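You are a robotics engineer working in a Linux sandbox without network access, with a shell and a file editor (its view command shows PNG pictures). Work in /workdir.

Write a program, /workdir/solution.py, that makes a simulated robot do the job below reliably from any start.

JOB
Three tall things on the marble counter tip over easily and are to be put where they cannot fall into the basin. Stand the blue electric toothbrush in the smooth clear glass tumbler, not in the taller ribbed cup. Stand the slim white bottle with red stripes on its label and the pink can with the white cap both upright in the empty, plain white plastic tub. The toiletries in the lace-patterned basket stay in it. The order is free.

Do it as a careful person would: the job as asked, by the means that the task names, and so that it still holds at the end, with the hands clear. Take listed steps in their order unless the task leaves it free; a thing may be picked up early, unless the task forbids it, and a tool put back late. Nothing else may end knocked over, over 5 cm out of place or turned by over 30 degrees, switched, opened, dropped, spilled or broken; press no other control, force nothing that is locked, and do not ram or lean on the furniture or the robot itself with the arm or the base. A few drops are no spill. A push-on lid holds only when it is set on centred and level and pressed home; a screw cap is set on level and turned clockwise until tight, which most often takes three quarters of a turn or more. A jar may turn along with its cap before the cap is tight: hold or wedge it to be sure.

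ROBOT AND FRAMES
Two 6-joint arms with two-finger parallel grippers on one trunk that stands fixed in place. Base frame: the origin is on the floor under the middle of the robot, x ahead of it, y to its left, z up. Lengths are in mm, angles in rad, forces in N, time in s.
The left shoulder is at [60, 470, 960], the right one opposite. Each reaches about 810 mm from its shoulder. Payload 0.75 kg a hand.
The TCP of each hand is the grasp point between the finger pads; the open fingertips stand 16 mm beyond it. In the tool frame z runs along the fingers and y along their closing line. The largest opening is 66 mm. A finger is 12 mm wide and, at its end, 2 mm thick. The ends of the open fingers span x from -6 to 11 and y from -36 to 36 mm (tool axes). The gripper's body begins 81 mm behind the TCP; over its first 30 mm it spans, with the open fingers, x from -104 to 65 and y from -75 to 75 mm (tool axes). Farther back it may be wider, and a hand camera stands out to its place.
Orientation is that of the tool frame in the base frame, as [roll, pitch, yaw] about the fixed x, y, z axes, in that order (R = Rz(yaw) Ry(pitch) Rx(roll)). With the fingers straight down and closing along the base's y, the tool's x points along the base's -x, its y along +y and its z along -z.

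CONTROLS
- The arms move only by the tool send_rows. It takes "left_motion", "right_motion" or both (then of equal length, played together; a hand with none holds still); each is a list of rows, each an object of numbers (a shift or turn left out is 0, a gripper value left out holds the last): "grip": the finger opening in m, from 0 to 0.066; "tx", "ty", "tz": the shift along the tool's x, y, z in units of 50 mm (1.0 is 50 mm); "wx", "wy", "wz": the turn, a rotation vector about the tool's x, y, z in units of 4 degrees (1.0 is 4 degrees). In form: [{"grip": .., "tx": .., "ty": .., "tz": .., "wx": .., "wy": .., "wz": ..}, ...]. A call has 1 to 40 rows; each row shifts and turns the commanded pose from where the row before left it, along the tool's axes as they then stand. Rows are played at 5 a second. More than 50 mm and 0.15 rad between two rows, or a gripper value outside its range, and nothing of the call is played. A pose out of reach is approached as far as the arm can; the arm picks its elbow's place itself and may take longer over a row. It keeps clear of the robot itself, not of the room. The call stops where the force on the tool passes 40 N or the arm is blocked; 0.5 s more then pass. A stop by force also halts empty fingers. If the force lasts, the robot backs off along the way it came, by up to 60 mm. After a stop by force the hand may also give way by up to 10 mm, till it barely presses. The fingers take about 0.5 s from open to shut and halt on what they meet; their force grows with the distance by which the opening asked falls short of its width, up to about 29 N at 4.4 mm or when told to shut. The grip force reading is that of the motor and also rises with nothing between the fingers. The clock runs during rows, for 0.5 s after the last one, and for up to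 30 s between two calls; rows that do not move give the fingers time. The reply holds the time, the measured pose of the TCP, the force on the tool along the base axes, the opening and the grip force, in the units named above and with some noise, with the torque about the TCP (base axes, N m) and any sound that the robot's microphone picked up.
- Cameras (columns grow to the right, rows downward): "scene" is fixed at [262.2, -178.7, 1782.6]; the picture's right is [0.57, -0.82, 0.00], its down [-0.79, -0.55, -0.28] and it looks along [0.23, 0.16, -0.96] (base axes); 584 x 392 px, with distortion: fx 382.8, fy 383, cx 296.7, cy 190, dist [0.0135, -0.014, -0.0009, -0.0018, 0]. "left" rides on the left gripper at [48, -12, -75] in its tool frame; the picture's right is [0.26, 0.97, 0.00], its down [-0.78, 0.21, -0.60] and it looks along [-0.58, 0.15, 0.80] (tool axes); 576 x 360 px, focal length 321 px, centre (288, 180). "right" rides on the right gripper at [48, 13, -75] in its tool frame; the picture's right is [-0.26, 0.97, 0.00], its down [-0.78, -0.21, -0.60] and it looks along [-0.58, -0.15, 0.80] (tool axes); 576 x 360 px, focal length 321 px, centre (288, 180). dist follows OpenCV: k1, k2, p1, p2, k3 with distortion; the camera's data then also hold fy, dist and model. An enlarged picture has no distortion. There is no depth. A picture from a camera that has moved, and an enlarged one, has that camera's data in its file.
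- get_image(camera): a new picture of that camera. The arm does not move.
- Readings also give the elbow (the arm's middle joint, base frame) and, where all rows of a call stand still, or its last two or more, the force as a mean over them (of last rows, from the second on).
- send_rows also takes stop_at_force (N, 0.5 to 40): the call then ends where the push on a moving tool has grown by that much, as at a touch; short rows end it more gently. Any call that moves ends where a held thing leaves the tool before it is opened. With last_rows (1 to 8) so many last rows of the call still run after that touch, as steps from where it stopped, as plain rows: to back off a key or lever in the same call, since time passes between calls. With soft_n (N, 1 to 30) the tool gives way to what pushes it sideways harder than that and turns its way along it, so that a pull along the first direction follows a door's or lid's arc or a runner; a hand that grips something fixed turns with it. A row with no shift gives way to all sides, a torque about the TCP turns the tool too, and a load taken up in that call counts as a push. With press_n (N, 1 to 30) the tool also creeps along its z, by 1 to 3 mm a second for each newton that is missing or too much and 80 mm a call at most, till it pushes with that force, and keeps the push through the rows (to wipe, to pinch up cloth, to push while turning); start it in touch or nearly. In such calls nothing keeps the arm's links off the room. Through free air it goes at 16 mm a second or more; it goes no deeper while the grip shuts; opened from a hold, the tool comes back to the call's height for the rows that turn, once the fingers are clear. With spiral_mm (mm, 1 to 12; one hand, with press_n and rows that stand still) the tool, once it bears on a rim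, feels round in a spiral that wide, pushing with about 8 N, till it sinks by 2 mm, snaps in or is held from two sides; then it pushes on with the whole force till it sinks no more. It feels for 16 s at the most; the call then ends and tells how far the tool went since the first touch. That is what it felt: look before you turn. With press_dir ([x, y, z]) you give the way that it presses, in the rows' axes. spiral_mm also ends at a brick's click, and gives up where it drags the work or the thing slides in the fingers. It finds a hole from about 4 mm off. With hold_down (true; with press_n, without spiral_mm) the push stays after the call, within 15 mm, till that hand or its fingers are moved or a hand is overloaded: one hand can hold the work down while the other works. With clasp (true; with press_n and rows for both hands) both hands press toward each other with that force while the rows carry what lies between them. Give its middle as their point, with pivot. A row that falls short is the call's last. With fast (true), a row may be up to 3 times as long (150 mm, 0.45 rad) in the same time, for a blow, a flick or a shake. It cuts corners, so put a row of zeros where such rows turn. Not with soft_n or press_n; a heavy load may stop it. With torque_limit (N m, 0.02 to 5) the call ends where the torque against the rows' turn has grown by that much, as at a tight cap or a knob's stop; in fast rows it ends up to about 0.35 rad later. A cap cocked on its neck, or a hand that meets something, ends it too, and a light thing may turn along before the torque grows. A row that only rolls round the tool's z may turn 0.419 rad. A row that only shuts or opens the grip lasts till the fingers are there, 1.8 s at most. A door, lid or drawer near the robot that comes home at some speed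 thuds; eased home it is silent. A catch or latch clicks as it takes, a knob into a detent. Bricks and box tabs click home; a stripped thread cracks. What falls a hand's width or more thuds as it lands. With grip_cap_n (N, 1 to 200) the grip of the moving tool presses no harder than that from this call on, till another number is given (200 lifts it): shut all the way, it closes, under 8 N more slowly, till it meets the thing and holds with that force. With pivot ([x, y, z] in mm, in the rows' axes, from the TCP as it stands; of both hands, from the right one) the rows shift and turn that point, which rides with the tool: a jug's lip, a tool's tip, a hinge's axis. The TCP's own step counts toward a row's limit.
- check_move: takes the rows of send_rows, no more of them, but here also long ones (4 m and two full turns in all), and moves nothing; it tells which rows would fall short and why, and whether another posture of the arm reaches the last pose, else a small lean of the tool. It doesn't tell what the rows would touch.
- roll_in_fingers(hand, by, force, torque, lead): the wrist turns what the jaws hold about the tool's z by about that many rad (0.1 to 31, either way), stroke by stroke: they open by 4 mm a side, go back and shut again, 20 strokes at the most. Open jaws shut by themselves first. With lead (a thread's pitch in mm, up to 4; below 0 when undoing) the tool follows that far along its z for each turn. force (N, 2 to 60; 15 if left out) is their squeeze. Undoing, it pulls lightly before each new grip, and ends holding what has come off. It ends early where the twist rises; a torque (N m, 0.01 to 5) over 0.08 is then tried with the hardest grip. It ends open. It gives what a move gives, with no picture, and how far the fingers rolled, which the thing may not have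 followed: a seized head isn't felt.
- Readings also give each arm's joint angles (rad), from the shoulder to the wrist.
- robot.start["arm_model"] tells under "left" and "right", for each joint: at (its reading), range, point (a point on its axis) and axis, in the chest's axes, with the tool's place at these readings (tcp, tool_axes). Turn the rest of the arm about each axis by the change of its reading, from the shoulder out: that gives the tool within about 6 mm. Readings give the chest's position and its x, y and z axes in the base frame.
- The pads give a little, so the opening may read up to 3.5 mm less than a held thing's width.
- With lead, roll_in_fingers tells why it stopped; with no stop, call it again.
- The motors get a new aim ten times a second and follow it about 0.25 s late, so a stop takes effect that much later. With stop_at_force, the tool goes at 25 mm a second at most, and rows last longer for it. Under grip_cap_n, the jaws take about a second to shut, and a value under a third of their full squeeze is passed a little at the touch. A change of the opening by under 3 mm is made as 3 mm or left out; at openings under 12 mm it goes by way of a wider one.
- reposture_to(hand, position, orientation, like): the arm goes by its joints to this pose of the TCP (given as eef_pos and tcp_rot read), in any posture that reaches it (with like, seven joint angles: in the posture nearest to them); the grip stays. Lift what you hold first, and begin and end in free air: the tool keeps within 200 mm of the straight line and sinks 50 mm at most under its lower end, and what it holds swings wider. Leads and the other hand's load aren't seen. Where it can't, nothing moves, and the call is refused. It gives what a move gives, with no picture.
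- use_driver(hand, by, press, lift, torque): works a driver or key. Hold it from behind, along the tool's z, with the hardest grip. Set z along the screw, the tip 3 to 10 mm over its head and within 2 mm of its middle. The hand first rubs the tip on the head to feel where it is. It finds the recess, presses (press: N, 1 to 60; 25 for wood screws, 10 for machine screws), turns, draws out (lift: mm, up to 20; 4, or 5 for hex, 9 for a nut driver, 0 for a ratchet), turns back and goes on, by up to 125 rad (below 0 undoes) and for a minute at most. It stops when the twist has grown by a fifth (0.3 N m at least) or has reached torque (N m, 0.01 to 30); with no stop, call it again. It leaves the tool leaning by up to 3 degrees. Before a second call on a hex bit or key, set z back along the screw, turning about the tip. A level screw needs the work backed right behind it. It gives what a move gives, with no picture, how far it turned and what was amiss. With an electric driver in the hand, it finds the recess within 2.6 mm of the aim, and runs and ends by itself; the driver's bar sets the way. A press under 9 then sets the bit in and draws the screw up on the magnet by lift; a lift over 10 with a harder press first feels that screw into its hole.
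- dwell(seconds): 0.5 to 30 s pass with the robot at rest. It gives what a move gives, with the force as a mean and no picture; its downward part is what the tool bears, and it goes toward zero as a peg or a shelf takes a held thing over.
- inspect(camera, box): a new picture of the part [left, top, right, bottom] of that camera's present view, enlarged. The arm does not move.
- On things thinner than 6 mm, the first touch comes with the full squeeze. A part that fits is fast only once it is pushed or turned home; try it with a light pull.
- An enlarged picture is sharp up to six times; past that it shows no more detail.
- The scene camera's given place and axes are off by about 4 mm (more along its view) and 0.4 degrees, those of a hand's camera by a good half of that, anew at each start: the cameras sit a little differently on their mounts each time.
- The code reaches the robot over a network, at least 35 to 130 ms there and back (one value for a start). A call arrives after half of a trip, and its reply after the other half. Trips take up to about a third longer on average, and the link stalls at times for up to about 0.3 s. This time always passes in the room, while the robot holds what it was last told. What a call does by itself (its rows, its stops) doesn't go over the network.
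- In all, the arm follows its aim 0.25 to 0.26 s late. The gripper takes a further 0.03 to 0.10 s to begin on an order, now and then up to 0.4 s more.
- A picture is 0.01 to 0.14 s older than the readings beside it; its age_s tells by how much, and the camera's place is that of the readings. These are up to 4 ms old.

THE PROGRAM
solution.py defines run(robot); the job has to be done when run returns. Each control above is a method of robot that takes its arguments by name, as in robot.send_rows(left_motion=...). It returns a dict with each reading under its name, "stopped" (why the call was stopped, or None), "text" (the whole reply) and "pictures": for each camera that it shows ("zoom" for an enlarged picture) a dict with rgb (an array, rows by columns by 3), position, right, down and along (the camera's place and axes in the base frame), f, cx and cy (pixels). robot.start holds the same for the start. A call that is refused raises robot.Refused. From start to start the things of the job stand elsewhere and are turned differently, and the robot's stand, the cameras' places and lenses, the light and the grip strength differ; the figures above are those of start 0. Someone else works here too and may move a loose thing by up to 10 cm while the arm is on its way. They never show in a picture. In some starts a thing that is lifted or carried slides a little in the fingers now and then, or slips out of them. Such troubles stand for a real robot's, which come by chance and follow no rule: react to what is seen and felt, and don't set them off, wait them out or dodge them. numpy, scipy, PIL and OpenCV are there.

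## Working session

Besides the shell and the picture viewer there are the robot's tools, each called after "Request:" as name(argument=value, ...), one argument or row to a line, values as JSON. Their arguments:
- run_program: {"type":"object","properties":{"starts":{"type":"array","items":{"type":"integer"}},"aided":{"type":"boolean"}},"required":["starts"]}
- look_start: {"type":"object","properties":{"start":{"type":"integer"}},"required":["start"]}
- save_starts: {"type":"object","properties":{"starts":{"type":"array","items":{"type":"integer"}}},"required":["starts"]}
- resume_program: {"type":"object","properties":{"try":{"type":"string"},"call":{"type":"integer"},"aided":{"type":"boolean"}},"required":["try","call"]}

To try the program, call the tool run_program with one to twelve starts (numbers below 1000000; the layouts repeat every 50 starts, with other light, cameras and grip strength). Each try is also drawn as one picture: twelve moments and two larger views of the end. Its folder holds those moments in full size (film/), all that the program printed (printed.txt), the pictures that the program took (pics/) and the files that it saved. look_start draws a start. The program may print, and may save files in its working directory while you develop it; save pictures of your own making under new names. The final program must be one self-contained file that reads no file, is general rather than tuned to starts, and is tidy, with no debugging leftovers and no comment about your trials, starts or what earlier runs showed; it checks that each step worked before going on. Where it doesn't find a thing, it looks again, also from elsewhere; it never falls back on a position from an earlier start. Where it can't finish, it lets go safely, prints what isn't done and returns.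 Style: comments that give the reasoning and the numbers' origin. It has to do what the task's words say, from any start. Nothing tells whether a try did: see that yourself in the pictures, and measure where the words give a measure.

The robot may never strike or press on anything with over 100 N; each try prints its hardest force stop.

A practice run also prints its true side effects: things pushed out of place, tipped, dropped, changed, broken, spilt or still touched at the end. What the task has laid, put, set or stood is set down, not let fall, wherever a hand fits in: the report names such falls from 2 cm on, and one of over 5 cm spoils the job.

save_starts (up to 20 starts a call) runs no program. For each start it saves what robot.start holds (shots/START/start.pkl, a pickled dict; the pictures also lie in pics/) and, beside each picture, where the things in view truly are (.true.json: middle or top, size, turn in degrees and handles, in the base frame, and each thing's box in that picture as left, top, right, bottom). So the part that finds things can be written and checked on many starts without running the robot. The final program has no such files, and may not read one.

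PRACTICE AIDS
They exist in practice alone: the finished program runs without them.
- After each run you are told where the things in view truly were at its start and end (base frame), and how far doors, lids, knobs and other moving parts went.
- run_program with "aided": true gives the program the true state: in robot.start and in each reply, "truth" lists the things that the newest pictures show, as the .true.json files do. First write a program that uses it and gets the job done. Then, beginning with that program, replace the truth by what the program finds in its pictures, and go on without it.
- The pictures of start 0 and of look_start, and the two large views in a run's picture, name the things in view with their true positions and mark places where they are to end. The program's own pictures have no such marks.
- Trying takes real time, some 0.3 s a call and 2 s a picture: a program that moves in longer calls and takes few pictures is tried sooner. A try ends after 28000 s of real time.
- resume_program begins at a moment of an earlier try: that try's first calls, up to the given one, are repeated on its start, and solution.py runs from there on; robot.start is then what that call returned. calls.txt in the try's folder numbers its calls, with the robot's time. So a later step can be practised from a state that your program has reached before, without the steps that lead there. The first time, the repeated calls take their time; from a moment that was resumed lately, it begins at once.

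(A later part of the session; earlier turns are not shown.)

View /tmp/show.png

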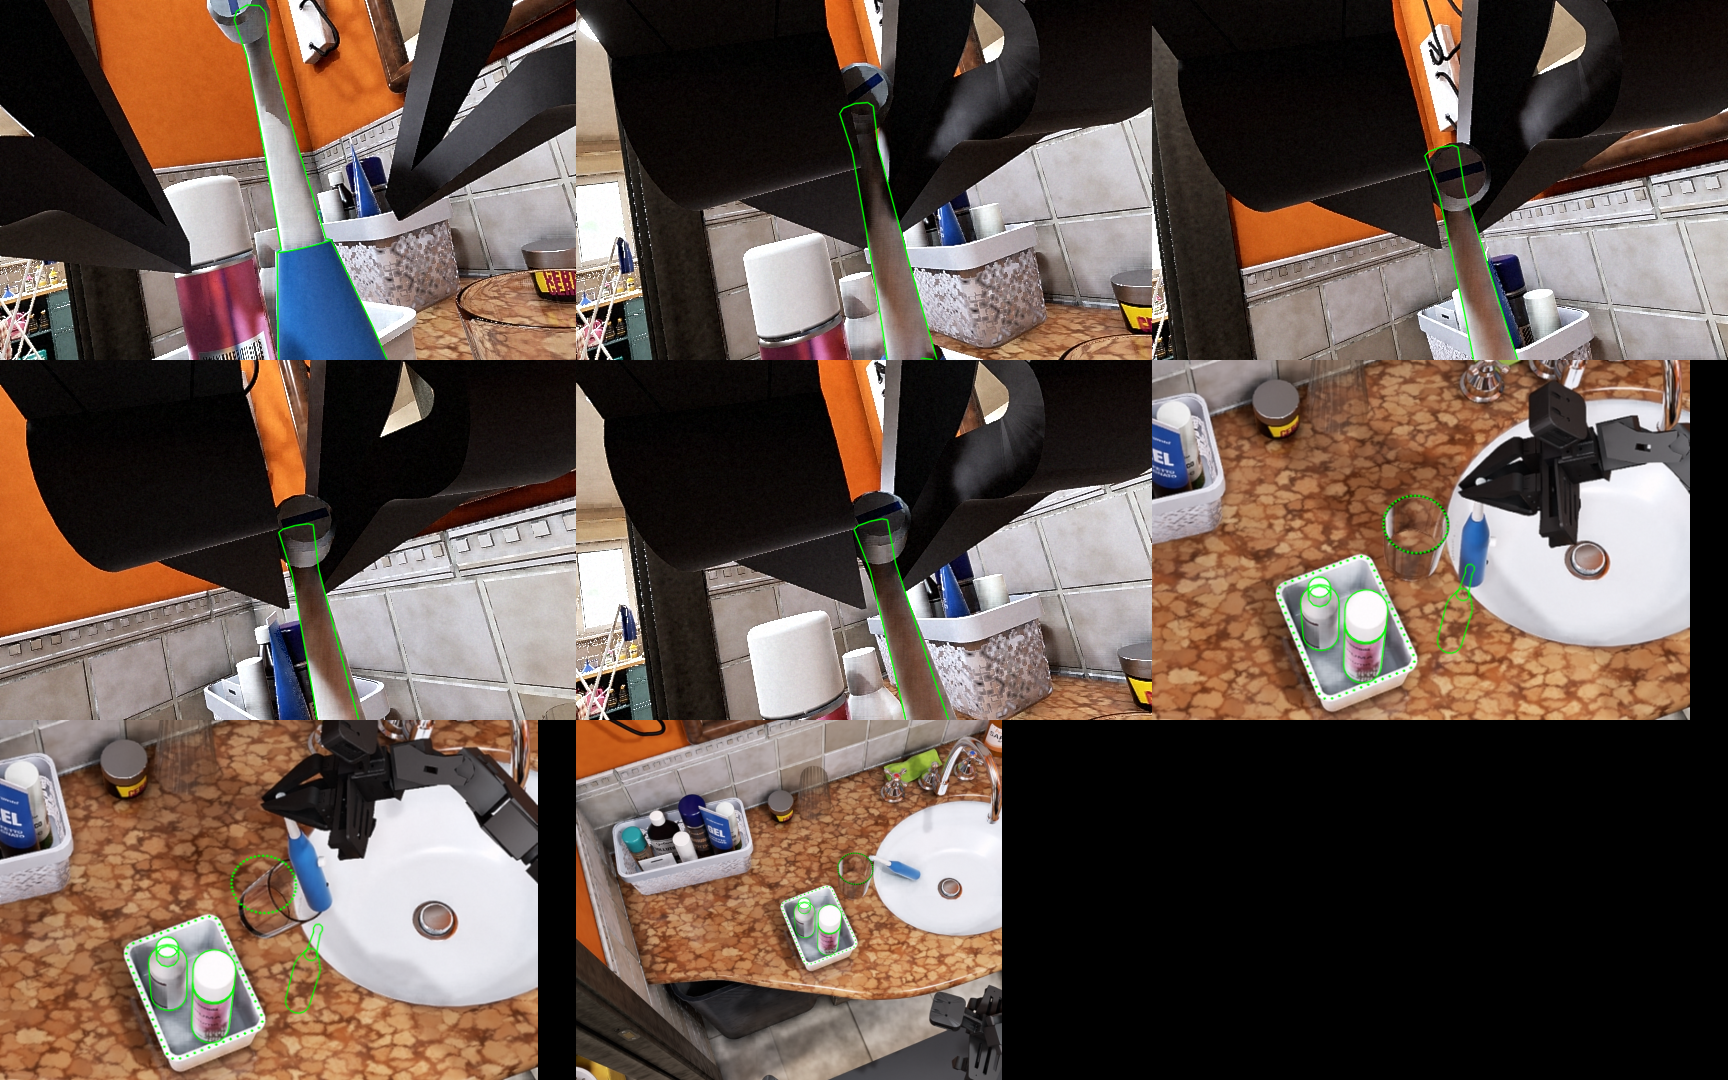

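```bash
cd /workdir; ls; ls src dev runs; wc -l src/*.py; cat src/a_head.py src/b_world.py src/c_arm.py
```

```text
dev
pics
runs
shots
solution.py
src
start0
dev:
aided1.py
build.py
cache_scene.py
calib.py
col.py
ed.py
fspan.py
geo.py
h_bottle.png
h_brush.png
h_can.png
hooks.py
lib.py
logs.py
m0.png
m1.png
m2.png
m3.png
m_survey.py
montage.py
o.png
o2.png
show.py
stats.py
summ.py
t1.py
t2.py
t3.py
t4.py
t5.py
t6.py
t7.py
teval.py
tfalse.py
thand.py
theld.py
toff.py
tplan.py
tq.py
truth.py
tsink.py

runs:
003_start0
004_start22
005_start0
006_start0
007_start1
007_start10
007_start15
007_start18
007_start2
007_start3
007_start4
007_start5
007_start6
007_start7
007_start8
007_start9
008_start10
008_start11
008_start12
008_start13
008_start14
008_start15
008_start16
008_start17
008_start2
008_start7
008_start8
008_start9
009_start0
009_start1
009_start10
009_start3
010_start0
010_start1
010_start10
010_start3
011_start19
011_start20
011_start21
011_start22
011_start24
011_start25
011_start26
011_start27
011_start28
011_start29
011_start30
011_start31

src:
a_head.py
b_world.py
c_arm.py
d_plan.py
e_drive.py
f_cam.py
g_fit.py
h_hand.py
i_scene.py
k_work.py
   50 src/a_head.py
  129 src/b_world.py
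  172 src/c_arm.py
  152 src/d_plan.py
   99 src/e_drive.py
  104 src/f_cam.py
  187 src/g_fit.py
   45 src/h_hand.py
  252 src/i_scene.py
  422 src/k_work.py
 1612 total
"""Stand the toothbrush in the tumbler, and the bottle and the can in the tub.

Lengths are in mm, angles in rad, all in the robot's base frame.
"""
import itertools
from dataclasses import dataclass, replace
from functools import cached_property, lru_cache

import cv2
import numpy as np
from scipy.spatial.transform import Rotation

UP = np.array([0.0, 0.0, 1.0])
COUNTER = 895.0  # height of the marble top


class Trouble(Exception):
    """A step did not work; the caller looks again and decides how to go on."""


class Stopped(Trouble):
    """The robot cut a move short."""


def unit(v):
    return v / np.linalg.norm(v, axis=-1, keepdims=True)


def heading(angle):
    return np.stack([np.cos(angle), np.sin(angle), np.zeros_like(angle)], -1)


def turned(vector, angle):
    """A vector turned about the vertical."""
    return Rotation.from_rotvec(angle * UP).apply(vector)


def ramp(value, low, high):
    return np.clip((value - low) / (high - low), 0, 1)


def grid(*ranges):
    """All combinations of the values, one to a row."""
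    return np.stack(np.meshgrid(*ranges, indexing="ij"), -1).reshape(-1, len(ranges)).astype(float)


def wrap(angle):
    return (angle + np.pi) % (2 * np.pi) - np.pi


# ---------------------------------------------------------------------------
# The things and the room. All sizes were measured in enlarged pictures.
# ---------------------------------------------------------------------------

# Outlines of the three tall things, as (height over the foot, radius).
PROFILE = {
    "brush": np.array([(0, 15), (106, 15), (123, 12.2), (146, 7.3), (146.5, 6.1), (172, 4.7),
                       (203, 3.6), (215, 4.8)]),
    "bottle": np.array([(0, 22), (99, 22), (103, 20.1), (116, 12.7), (142, 12.2)]),
    "can": np.array([(0, 22.7), (176, 22.7), (178.8, 21.5), (180, 18.7)]),
}
# Their colours as (up to this height, colour); the can's bare foot mirrors the marble.
WHITE, PINK, BLUE, BARE = range(4)
PAINT = {"brush": ((146, BLUE), (215, WHITE)), "bottle": ((142, WHITE),),
         "can": ((35, BARE), (133, PINK), (138, BARE), (180, WHITE))}
# Lines that run round them, as (height, weight). They are short, but little else tells
# height and distance, so they count more than the outline.
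SEAMS = {"brush": ((146, 3),), "bottle": ((116, 3), (142, 2)), "can": ((133, 1.5), (138, 1.5))}
PLAIN_FROM = {"brush": 100, "bottle": 99, "can": 139}  # above this there is no print or button
# Each is held high up, so that it hangs plumb and the hand stays over the rims:
# the brush by its neck (far from its button at 90), the others by their caps.
GRIP_HEIGHT = {"brush": 160.0, "bottle": 127.0, "can": 140.0}
HOME = {"brush": "glass", "bottle": "tub", "can": "tub"}
FLOOR = {"glass": 12.0, "tub": 4.0}  # inner floor over the counter
RIM = {"glass": 92.0, "tub": 78.0}
GLASS_RADIUS = 38.5  # middle of the tumbler's rim
TUB_HALF = np.array([62.2, 79.6])  # outer edge of the tub's lip
TUB_CORNER = 14.0
TUB_FLOOR_HALF = np.array([49.0, 66.5])
# The marble's edge along the back wall, the side wall and the front, and the basin in it.
# Like the fixtures below, they are given for the room in its middle place.
MARBLE_EDGE = np.array([(843, -700), (843, 319), (500, 319), (487, 270), (458, 180), (432, 130),
                        (400, 85), (352, 0), (298, -100), (262, -200), (249, -300), (246, -700)])
BASIN, BASIN_HALF = np.array([509.0, -466.0]), np.array([174.0, 223.0])


def radius_at(name, height):
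    return np.interp(height, *PROFILE[name].T)


def length_of(name):
    return PROFILE[name][-1, 0]


@dataclass
class Thing:
    """A loose thing: the middle of its foot, its axis and (the tub) its turn."""
    name: str
    foot: np.ndarray
    axis: np.ndarray
    yaw: float = 0.0

    def at(self, height):
        return self.foot + np.multiply.outer(height, self.axis)

    def moved(self, by):
        return replace(self, foot=self.foot + by)


def prism(x, y, top, half=(0, 0), yaw=0.0, radius=0.0, wall=0.0):
    """An upright solid: a rectangle grown by radius; with wall, only its shell."""
    return (x, y, COUNTER + top, half[0], half[1], yaw, radius, wall)


def fixtures(shift, walls=True):
    """What stands fixed round the work, given the room's shift against the robot."""
    solids = np.array([
        prism(1330, 0, 2000, half=(500, 2000)),  # back wall with the mirror's frame
        prism(838, 825, 2000, half=(500, 500)),  # door post
        prism(930, 813, 2000, half=(500, 500)),  # tiled side wall
    ] * walls + [
        prism(750, 142, 128, half=(55, 130), yaw=-0.12, radius=16),  # basket
        prism(768, 125, 215, half=(5, 95), yaw=-0.12, radius=28),  # its back row
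        prism(712, 64, 237, half=(28, 0), yaw=0.79, radius=14),  # gel tube in it
        prism(714, 143, 177, radius=19),  # deodorant in it
        prism(719, 208, 143, half=(0, 30), yaw=-0.09, radius=10),  # floss card in it
        prism(804, -105, 56, radius=31),  # wax tin
        prism(794, -188, 125, radius=43),  # ribbed cup
        prism(752, -490, 85, half=(0, 105), radius=42),  # taps
        prism(640, -493, 300, half=(120, 0), radius=16),  # spout
    ])
    solids[:, :2] += shift
    return solids


def solids_of(thing):
    """Prisms that enclose a loose thing."""
    x, y, z = thing.foot
    if thing.name == "glass":
        return [prism(x, y, RIM["glass"], radius=GLASS_RADIUS, wall=2)]
    if thing.name == "tub":
        return [prism(x, y, RIM["tub"], TUB_HALF - TUB_CORNER, thing.yaw, TUB_CORNER - 4, wall=4)]
    # (from, to, radius): the brush's button and head stand out to 23 and 20.
    parts = {"brush": [(0, 100, 23), (100, 140, 15), (140, 195, 8), (195, 215, 20)],
             "bottle": [(0, 108, 22), (108, 142, 13)],
             "can": [(0, 180, 23)]}[thing.name]
    lean = np.hypot(*thing.axis[:2])
    yaw = np.arctan2(thing.axis[1], thing.axis[0])
    solids = []
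    for low, high, radius in parts:
        x, y, _ = thing.at((low + high) / 2)
        top = max(thing.at(low)[2], thing.at(high)[2]) + radius * lean - COUNTER
        solids.append(prism(x, y, top, ((high - low) / 2 * lean, 0), yaw, radius))
    return solids


def gather(room, things, without=()):
    loose = [s for t in things.values() if t.name not in without for s in solids_of(t)]
    return np.vstack([room] + loose)


def gap_to(solids, centres, radii):
    """Least gap between spheres (..., k, 3) and the solids or the counter."""
    c = centres.astype(np.float32)
    gap = c[..., 2] - np.float32(COUNTER)
    for x, y, top, hx, hy, yaw, radius, wall in solids.astype(np.float32):
        dx, dy = c[..., 0] - x, c[..., 1] - y
        u = np.abs(dx * np.cos(yaw) + dy * np.sin(yaw)) - hx
        v = np.abs(dy * np.cos(yaw) - dx * np.sin(yaw)) - hy
        side = np.sqrt(np.maximum(u, 0) ** 2 + np.maximum(v, 0) ** 2) - radius
        side += np.minimum(np.maximum(u, v), 0)
        if wall:
            side = np.abs(side) - wall
        over = c[..., 2] - top
        outside = np.sqrt(np.maximum(side, 0) ** 2 + np.maximum(over, 0) ** 2)
        gap = np.minimum(gap, outside + np.minimum(np.maximum(side, over), 0))
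    return (gap - radii).min(-1)


# ---------------------------------------------------------------------------
# The arms. A pose is (x, y, z, yaw, pitch, roll): the fingers point along the
# compass bearing yaw, pitch below level, and close level when roll is 0.
# ---------------------------------------------------------------------------

UPPER_ARM, FOREARM, HAND = 305.9, 300.0, 199.7  # from robot.start["arm_model"]
# From shoulder to wrist. The elbow's friction (3 N m) reads as a force along the arm,
# which passes the robot's 40 N stop when the arm is stretched beyond this.
LONGEST_SPAN = 590.0
SHOULDER = {"left": np.array([60.0, 470.0, 960.0]), "right": np.array([60.0, -470.0, 960.0])}
SIDE = {"left": 1, "right": -1}
OPEN = 66.0
# Over the robot's own table, where an arm hides nothing of the counter.
PARK = {side: np.array([125.0, 190.0 * s, 1130.0, -0.9 * s, 1.3, 0.0]) for side, s in SIDE.items()}

# Spheres (x, y, z, radius) in tool axes. A finger's y counts from its inner face.
FINGER = np.array([(2, 2, 12, 5), (-2, 4, 0, 5), (6, 4, 0, 5), (-6, 7, -15, 7), (10, 7, -15, 7),
                   (-9, 11, -32, 9), (13, 11, -32, 9), (-10, 14, -55, 14), (14, 14, -55, 14)])
PALM = np.array([(x, y, -93, 19) for x in (-10, 12) for y in (-58, -30, 0, 30, 58)]
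                + [(0, 0, -125, 32), (0, 0, -160, 32), (0, 0, -200, 40),
                   (-45, 0, -125, 18), (-78, 0, -112, 33)])
# Spheres along the forearm, as (distance from the elbow, radius).
FOREARM_SPHERES = np.array([(0, 52), (50, 42), (100, 30), (140, 30), (180, 34), (215, 40),
                            (255, 44)])


def axes_of(pose):
    """The tool's axes as the columns of a matrix, for any stack of poses."""
    yaw, pitch, roll = pose[..., 3], pose[..., 4, None], pose[..., 5, None]
    ahead, across = heading(yaw), heading(yaw + np.pi / 2)
    z = ahead * np.cos(pitch) - UP * np.sin(pitch)
    under = -ahead * np.sin(pitch) - UP * np.cos(pitch)
    return np.stack([under * np.cos(roll) + across * np.sin(roll),
                     across * np.cos(roll) - under * np.sin(roll), z], -1)


def pose_of(position, axes, like):
    """The pose for a place and axes, with angles near to those of like."""
    z = axes[:, 2]
    # With the fingers nearly plumb, yaw and roll are one turn: the roll is kept.
    y = axes[:, 1] * np.cos(like[5]) + axes[:, 0] * np.sin(like[5])
    yaw = np.arctan2(-y[0], y[1])
    if abs(z[2]) < 0.95:
        yaw += wrap(2 * (np.arctan2(z[1], z[0]) - yaw)) / 2
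    pitch = np.arctan2(-z[2], z @ heading(yaw))
    across = heading(yaw + np.pi / 2)
    roll = np.arctan2(axes[:, 0] @ across, axes[:, 1] @ across)
    angles = like[3:] + wrap(np.array([yaw, pitch, roll]) - like[3:])
    return np.concatenate([position, angles])


def shifted(pose, shift):
    return pose + np.concatenate([shift, np.zeros_like(shift)], -1)


def posture(side, pose):
    """Elbow, wrist, the wrist's three angles and how far the joints are from trouble.

    That slack is in mm, an angle counting 100 mm a radian. Trouble is a joint's
    stop, a stretched arm, or a straight wrist, where its two roll axes line up.
    """
    axes = axes_of(pose)
    wrist = pose[..., :3] - HAND * axes[..., 2]
    out = wrist - SHOULDER[side]
    span = np.linalg.norm(out, axis=-1)
    bearing = np.arctan2(out[..., 1], out[..., 0])
    rise = np.arcsin(out[..., 2] / span) + np.arccos(np.clip(
        (UPPER_ARM ** 2 + span ** 2 - FOREARM ** 2) / (2 * UPPER_ARM * span), -1, 1))
    elbow = SHOULDER[side] + UPPER_ARM * (heading(bearing) * np.cos(rise)[..., None]
                                          + UP * np.sin(rise)[..., None])
    z = unit(wrist - elbow)
    y = heading(bearing + np.pi / 2)
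    m = np.stack([np.cross(y, z), y, z], -2) @ axes
    twist = np.arctan2(m[..., 1, 2], m[..., 0, 2])
    bend = np.arccos(np.clip(m[..., 2, 2], -1, 1))
    roll = np.arctan2(m[..., 2, 1], -m[..., 2, 0])
    slack = np.minimum.reduce([
        LONGEST_SPAN - span, span - 220, 100 * (2.2 - rise), 100 * (bend - 0.17),
        100 * (2.15 - bend), 100 * (2.8 - np.abs(twist)), 100 * (3.0 - np.abs(roll))])
    return elbow, wrist, np.stack([twist, bend, roll], -1), slack


def raised(side, pose, height):
    """A pose lifted by height; a nearly stretched arm draws in so as to stretch no more."""
    out = posture(side, pose)[1] - SHOULDER[side]
    span = np.maximum(np.linalg.norm(out, axis=-1, keepdims=True), LONGEST_SPAN - 15)
    level = out * [1, 1, 0]
    excess = np.linalg.norm(level, axis=-1, keepdims=True) - np.sqrt(span ** 2 - (out[..., 2:] + height) ** 2)
    return shifted(pose, height * UP - np.maximum(excess, 0) * unit(level))


def arm_spheres(side, pose, opening=OPEN, load=None):
    """Spheres that enclose the arm, its hand and what that holds; and the slack."""
    fingers = [(FINGER + [0, opening / 2, 0, 0]) * [1, s, 1, 1] for s in (1, -1)]
    camera = [(49, -13 * SIDE[side], -83, 17)]
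    hand = np.vstack([PALM, camera] + fingers + ([] if load is None else [load]))
    elbow, wrist, _, slack = posture(side, pose)
    share = FOREARM_SPHERES[:, :1] / FOREARM
    centres = np.concatenate([
        elbow[..., None, :] * (1 - share) + wrist[..., None, :] * share,
        pose[..., None, :3] + hand[:, :3] @ np.swapaxes(axes_of(pose), -1, -2)], -2)
    return centres, np.concatenate([FOREARM_SPHERES[:, 1], hand[:, 3]]), slack


def load_spheres(held):
    """Spheres round a thing whose foot and axis are given in tool axes."""
    heights = np.arange(18.0, length_of(held.name), 20.0)
    return np.column_stack([held.at(heights), np.maximum(radius_at(held.name, heights), 12) + 2])


def clearance(side, pose, solids, opening=OPEN, load=None):
    centres, radii, slack = arm_spheres(side, pose, opening, load)
    return gap_to(solids, centres, radii), slack


def risk(gap, slack):
    """Cost of a pose. The arm is some 5 to 10 mm off its plan, which sets the scale."""
    soft = np.exp(-np.maximum(gap, 0) / 8) + 0.3 * np.exp(-np.maximum(slack, 0) / 8)
    return soft + np.maximum(-gap, 0) / 4 + 3 * (slack < 0) + np.maximum(-slack, 0) / 4


def path_steps(path):
    """Length of each step of a path; a turn counts as the way the wrist goes round."""
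    step = np.diff(path, axis=-2)
    return np.sqrt((step[..., :3] ** 2).sum(-1) + ((HAND * step[..., 3:]) ** 2).sum(-1))


def route(side, start, goal, solids, opening=OPEN, load=None, tilt=True):
    """A smooth path from start to goal that keeps well clear, and its least gap.

    It is a Bezier curve whose three inner points are found by the cross-entropy
    method. Without tilt, pitch and roll go evenly, so that a load stays upright.
    """
    rng = np.random.default_rng(0)

    def curves(inner, count):
        t = np.linspace(0, 1, count)[:, None]
        k = np.arange(5)
        weights = np.array([1, 4, 6, 4, 1]) * t ** k * (1 - t) ** (4 - k)
        ends = np.ones(inner.shape[:-2] + (1, 1))
        return weights @ np.concatenate([ends * start, inner, ends * goal], -2)

    def cost(paths):
        steps = path_steps(paths)
        danger = risk(*clearance(side, paths, solids, opening, load))[..., 1:]
        spin = np.abs(np.diff(posture(side, paths)[2], axis=-2)).max(-1)
        return ((steps + 5) * (0.02 + danger)).sum(-1) + (2 * spin + 10 * spin ** 2).sum(-1)

    line = np.linspace(start, goal, 5)[1:4]
    free = np.array([1, 1, 1, 1, tilt, 0]) * min(1.0, 0.3 + path_steps(np.array([start, goal]))[0] / 300)
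    best = None
    for lift, width in ((50, 1.0), (150, 1.6), (0, 2.2)):
        mean = shifted(line, np.tile(lift * UP, (3, 1)))
        spread = width * np.array([70, 70, 70, 0.35, 0.3, 0]) * free * np.ones((3, 1))
        elite = np.array([line, mean])
        for _ in range(9):
            tries = np.concatenate([elite, mean + spread * rng.standard_normal((70, 3, 6))])
            elite = tries[np.argsort(cost(curves(tries, 26)))[:10]]
            mean, spread = elite.mean(0), 0.4 * spread + 0.6 * elite.std(0)
        path = curves(elite[0], 120)
        gap, slack = clearance(side, path, solids, opening, load)
        spin = np.abs(np.diff(posture(side, path)[2], axis=0)).max()
        # The ends are given, so the way between them need be no better than they are.
        sound = slack.min() >= min(0, slack[0], slack[-1]) - 0.5 and spin < 0.5
        least = gap.min() if sound else -np.inf
        if best is None or least > best[1]:
            best = path, least
        if least >= min(20, gap[0] - 3, gap[-1] - 3):
            break
    return best
```

```bash
cd /workdir; cat src/d_plan.py src/e_drive.py
```

```text
# ---------------------------------------------------------------------------
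# Choosing the order, the arm and the hand's bearing. No thing is in reach from
# straight above, so each is taken on a slant and set down at that same pitch.
# ---------------------------------------------------------------------------

STAND_OFF = 75.0  # from here the hand comes straight in; the tips are then clear of the can
HOVER = 22.0  # a carried foot waits this high over a rim
LIFT = 25.0  # a thing rises straight by this much before it is carried off
TOO_TIGHT = 4.0  # a cost at which the hand would surely brush something
PITCHES = np.radians(np.arange(6, 61, 6))
BEARINGS = np.radians(np.arange(-90, 121, 7.5))


@dataclass
class Job:
    """One thing's move: the arm, and the hand's poses at the take and the set-down."""
    name: str
    side: str
    take: np.ndarray
    put: np.ndarray
    cost: float

    @property
    def spot(self):
        """Where the foot is to stand."""
        return self.put[:3] - GRIP_HEIGHT[self.name] * UP


def way_in(pose):
    """Direction of the last approach. At half the pitch, the camera sees the thing well."""
    pitch = pose[..., 4, None] / 2
    return heading(pose[..., 3]) * np.cos(pitch) - UP * np.sin(pitch)


def backed_off(pose, distance):
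    return shifted(pose, -distance * way_in(pose))


def release_width(name):
    """Wide enough to leave the thing with 9 mm a side, no wider: its neighbour is near."""
    return OPEN if name == "brush" else min(OPEN, 2 * radius_at(name, GRIP_HEIGHT[name]) + 32)


def pose_costs(side, point, solids, opening, rise=None):
    """Cost, for every pitch and bearing, of coming in to a point and rising from it."""
    pitch, bearing = np.meshgrid(PITCHES, -SIDE[side] * BEARINGS, indexing="ij")
    poses = np.zeros(pitch.shape + (6,))
    poses[..., :3], poses[..., 3], poses[..., 4] = point, bearing, pitch
    above = raised(side, poses, LIFT) if rise is None else shifted(poses, rise * UP)
    stages = np.stack([backed_off(poses, STAND_OFF * k / 3) for k in range(4)]
                      + [(poses + above) / 2, above], -2)
    reachable = posture(side, stages)[3].min(-1) > 0
    cost = np.full(pitch.shape, np.inf)
    if reachable.any():
        danger = risk(*clearance(side, stages[reachable], solids, opening))
        cost[reachable] = danger.max(-1) + danger.mean(-1)
    return poses, cost


def rise_over(name, spot):
    """How far over a spot the foot has to come in: more in a vessel than on the counter."""
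    return LIFT if spot[2] < COUNTER + 1 else COUNTER + RIM[HOME[name]] + HOVER - spot[2]


def put_costs(side, name, spot, solids):
    return pose_costs(side, spot + GRIP_HEIGHT[name] * UP, solids, release_width(name),
                      rise_over(name, spot))


def wrist_change(side, first, second):
    """A cost, for the arm's errors cancel best when the wrist stands alike at both ends."""
    return 0.03 * ((posture(side, first)[2] - posture(side, second)[2]) ** 2).sum(-1)


def redirected(job, spots, solids):
    """The job with the best of other spots for its end, or None if none is in reach."""
    row = np.abs(PITCHES - job.take[4]).argmin()
    options = []
    for spot in spots:
        puts, costs = (table[row] for table in put_costs(job.side, job.name, spot, solids))
        costs = costs + wrist_change(job.side, job.take, puts)
        options.append(replace(job, put=puts[costs.argmin()], cost=costs.min()))
    return min((o for o in options if o.cost < TOO_TIGHT), key=lambda o: o.cost, default=None)


def jobs_for(name, spot, room, things):
    """The best way, for each arm and pitch, to bring a thing to a spot; cheapest first."""
    solids = gather(room, things, without=[name])
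    jobs = []
    for side in SIDE:
        takes, take_cost = pose_costs(side, things[name].at(GRIP_HEIGHT[name]), solids, OPEN)
        if name == "brush":
            take_cost[PITCHES > 0.55] = np.inf  # steeper, and the fingers touch its head
        if np.isinf(take_cost).all():
            continue
        puts, put_cost = put_costs(side, name, spot, solids)
        total = take_cost[:, :, None] + put_cost[:, None]
        total += wrist_change(side, takes[:, :, None], puts[:, None])
        total += 0.1 * (PITCHES[:, None, None] - 0.7) ** 2  # the camera sees most at 40 degrees
        for k, table in enumerate(total):
            i, j = np.unravel_index(table.argmin(), table.shape)
            if table[i, j] < TOO_TIGHT:
                jobs.append(Job(name, side, takes[k, i], puts[k, j], table[i, j]))
    return sorted(jobs, key=lambda job: job.cost)


def in_tub_axes(tub, point):
    offset = point - tub.foot
    return np.stack([offset @ heading(tub.yaw), offset @ heading(tub.yaw + np.pi / 2)], -1)


def is_in(foot, vessel, margin=5):
    if vessel.name == "glass":
        return np.linalg.norm((foot - vessel.foot)[..., :2], axis=-1) < GLASS_RADIUS - margin
    return (np.abs(in_tub_axes(vessel, foot)) < TUB_FLOOR_HALF - margin).all(-1)


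def spots_for(name, things):
    """Where a thing's foot may be set down."""
    vessel = things[HOME[name]]
    floor = vessel.foot + FLOOR[vessel.name] * UP
    if vessel.name == "glass":
        return [floor]
    axes = np.array([heading(vessel.yaw), heading(vessel.yaw + np.pi / 2)])
    mate = things.get("can" if name == "bottle" else "bottle")
    if mate is None or not is_in(mate.foot, vessel):
        # Toward a corner, 12 mm from two walls, which leaves the second one the most room.
        return [floor + (TUB_FLOOR_HALF - 35) * (i, j) @ axes for i in (1, -1) for j in (1, -1)]
    places = grid(range(-26, 27), range(-44, 45))
    to_wall = (TUB_FLOOR_HALF - np.abs(places)).min(-1) - 23
    to_mate = np.linalg.norm(places - in_tub_axes(vessel, mate.foot), axis=-1) - 45
    # The slanted wall guides a foot, while a touch may topple the mate: it gets 7 mm more.
    return [floor + places[np.minimum(to_wall, to_mate - 7).argmax()] @ axes]


def plan(todo, room, things):
    """Tries every order and spot. Gives the first moves, those of the best plan first."""
    firsts = []
    for name in todo:
        rest = [other for other in todo if other != name]
        for spot in spots_for(name, things):
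            jobs = jobs_for(name, spot, room, things)
            if not jobs:
                continue
            later = 0.0
            if rest:
                after = plan(rest, room, {**things, name: Thing(name, spot, UP)})
                later = after[0].cost if after else 50.0
            firsts += [replace(job, cost=job.cost + later) for job in jobs[:4]]
    return sorted(firsts, key=lambda job: job.cost)


# ---------------------------------------------------------------------------
# Driving an arm
# ---------------------------------------------------------------------------

# Longest step of a row (five a second) in free air, with a load, and close to things.
FREE, CARRY, CLOSE = 36.0, 20.0, 9.0


class Arm:
    """One arm. Rows count from the commanded pose, so that is kept here as aim."""

    def __init__(self, robot, side):
        self.robot, self.side = robot, side
        self.pose = np.array([0, 0, 0, 0, np.pi / 2, 0.0])
        self.read(robot.start)
        self.aim = self.pose.copy()
        self.error = np.zeros(3)  # from the scene camera's places to the arm's readings
        camera, axes = View(robot.start["pictures"][side]), axes_of(self.pose)
        self.mount = (camera.position - self.pose[:3]) @ axes, camera.axes @ axes

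    def read(self, reply):
        axes = Rotation.from_euler("xyz", reply[self.side + "_tcp_rot"]).as_matrix()
        self.pose = pose_of(np.array(reply[self.side + "_eef_pos"]), axes, self.pose)
        self.width = reply[self.side + "_grip_width"]

    def picture(self):
        """A picture by the hand's camera, whose place also tells where the tool has settled."""
        view = View(self.robot.get_image(camera=self.side)["pictures"][self.side])
        axes = view.axes.T @ self.mount[1]
        self.pose = pose_of(view.position - axes @ self.mount[0], axes, self.pose)
        return view

    def in_tool_axes(self, thing):
        axes = axes_of(self.pose)
        return Thing(thing.name, (thing.foot - self.pose[:3]) @ axes, thing.axis @ axes)

    def in_base_axes(self, held):
        axes = axes_of(self.pose)
        return Thing(held.name, self.pose[:3] + axes @ held.foot, axes @ held.axis)

    def send(self, poses, grip=None, **options):
        """Plays the poses as rows."""
        chain = np.vstack([self.aim, poses])
        axes = axes_of(chain)
        shifts = np.einsum("nji,nj->ni", axes[:-1], np.diff(chain[:, :3], axis=0)) / 50
        turns = Rotation.from_matrix(np.swapaxes(axes[:-1], 1, 2) @ axes[1:]).as_rotvec(True) / 4
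        rows = [dict(zip(("tx", "ty", "tz", "wx", "wy", "wz"), map(float, row)))
                for row in np.hstack([shifts, turns])]
        if grip is not None:
            for row, width in zip(rows, np.broadcast_to(grip, len(rows))):
                row["grip"] = float(np.clip(width, 0, OPEN)) / 1000
        try:
            reply = self.robot.send_rows(**{self.side + "_motion": rows}, **options)
        except self.robot.Refused as refusal:
            raise Stopped(f"a move of the {self.side} arm was refused: {refusal}") from None
        self.pose = chain[-1]
        self.read(reply)
        cut = reply["stopped"] or ("out of reach" if "out of reach" in reply["text"] else None)
        # A call that is cut short leaves the command where the tool is.
        self.aim = self.pose.copy() if cut else chain[-1]
        if cut:
            raise Stopped(f"the {self.side} arm was stopped: {cut}")

    def follow(self, path, pace, **options):
        """Goes along a path that begins at aim, easing in and out of it."""
        spin = np.abs(wrap(np.diff(posture(self.side, path)[2], axis=0))).max(-1)
        turns = Rotation.from_matrix(axes_of(path))
        turn = (turns[:-1].inv() * turns[1:]).magnitude()
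        # At the free pace a row turns the tool by 0.13 rad at most (0.15 is the limit),
        # and a joint of the wrist by 0.17.
        steps = np.maximum.reduce([path_steps(path), 275 * turn, 210 * spin]) + 1e-6
        way = np.concatenate([[0], np.cumsum(steps)])
        pieces = int(way[-1] / pace / 34) + 1  # a call takes 40 rows
        count = int(way[-1] / pieces / pace) + 3
        speed = np.minimum(np.minimum(np.arange(count) + 1, count - np.arange(count)), 3)
        for piece in range(pieces):
            marks = (piece + np.cumsum(speed) / speed.sum()) * way[-1] / pieces
            self.send(np.column_stack([np.interp(marks, way, c) for c in path.T]), **options)

    def go(self, goal, pace=CLOSE, **options):
        """Moves the command straight to goal."""
        self.follow(np.linspace(self.aim, goal, 12), pace, **options)

    def shift(self, by, pace=CLOSE, **options):
        self.go(shifted(self.aim, by), pace, **options)

    def step_to(self, goal, pace=CLOSE, **options):
        """Moves by what is missing to goal.

        The soft joints rest up to 15 mm off the command, by much the same as long
        as the way goes on alike; so a few steps one after another end within 2 mm.
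        """
        self.go(self.aim + goal - self.pose, pace, **options)

    def grip(self, width, rows):
        """Brings the fingers to a width by degrees, so that they don't knock."""
        self.send(np.tile(self.aim, (rows + 1, 1)), np.linspace(self.width, width, rows)[[*range(rows), -1]])
```

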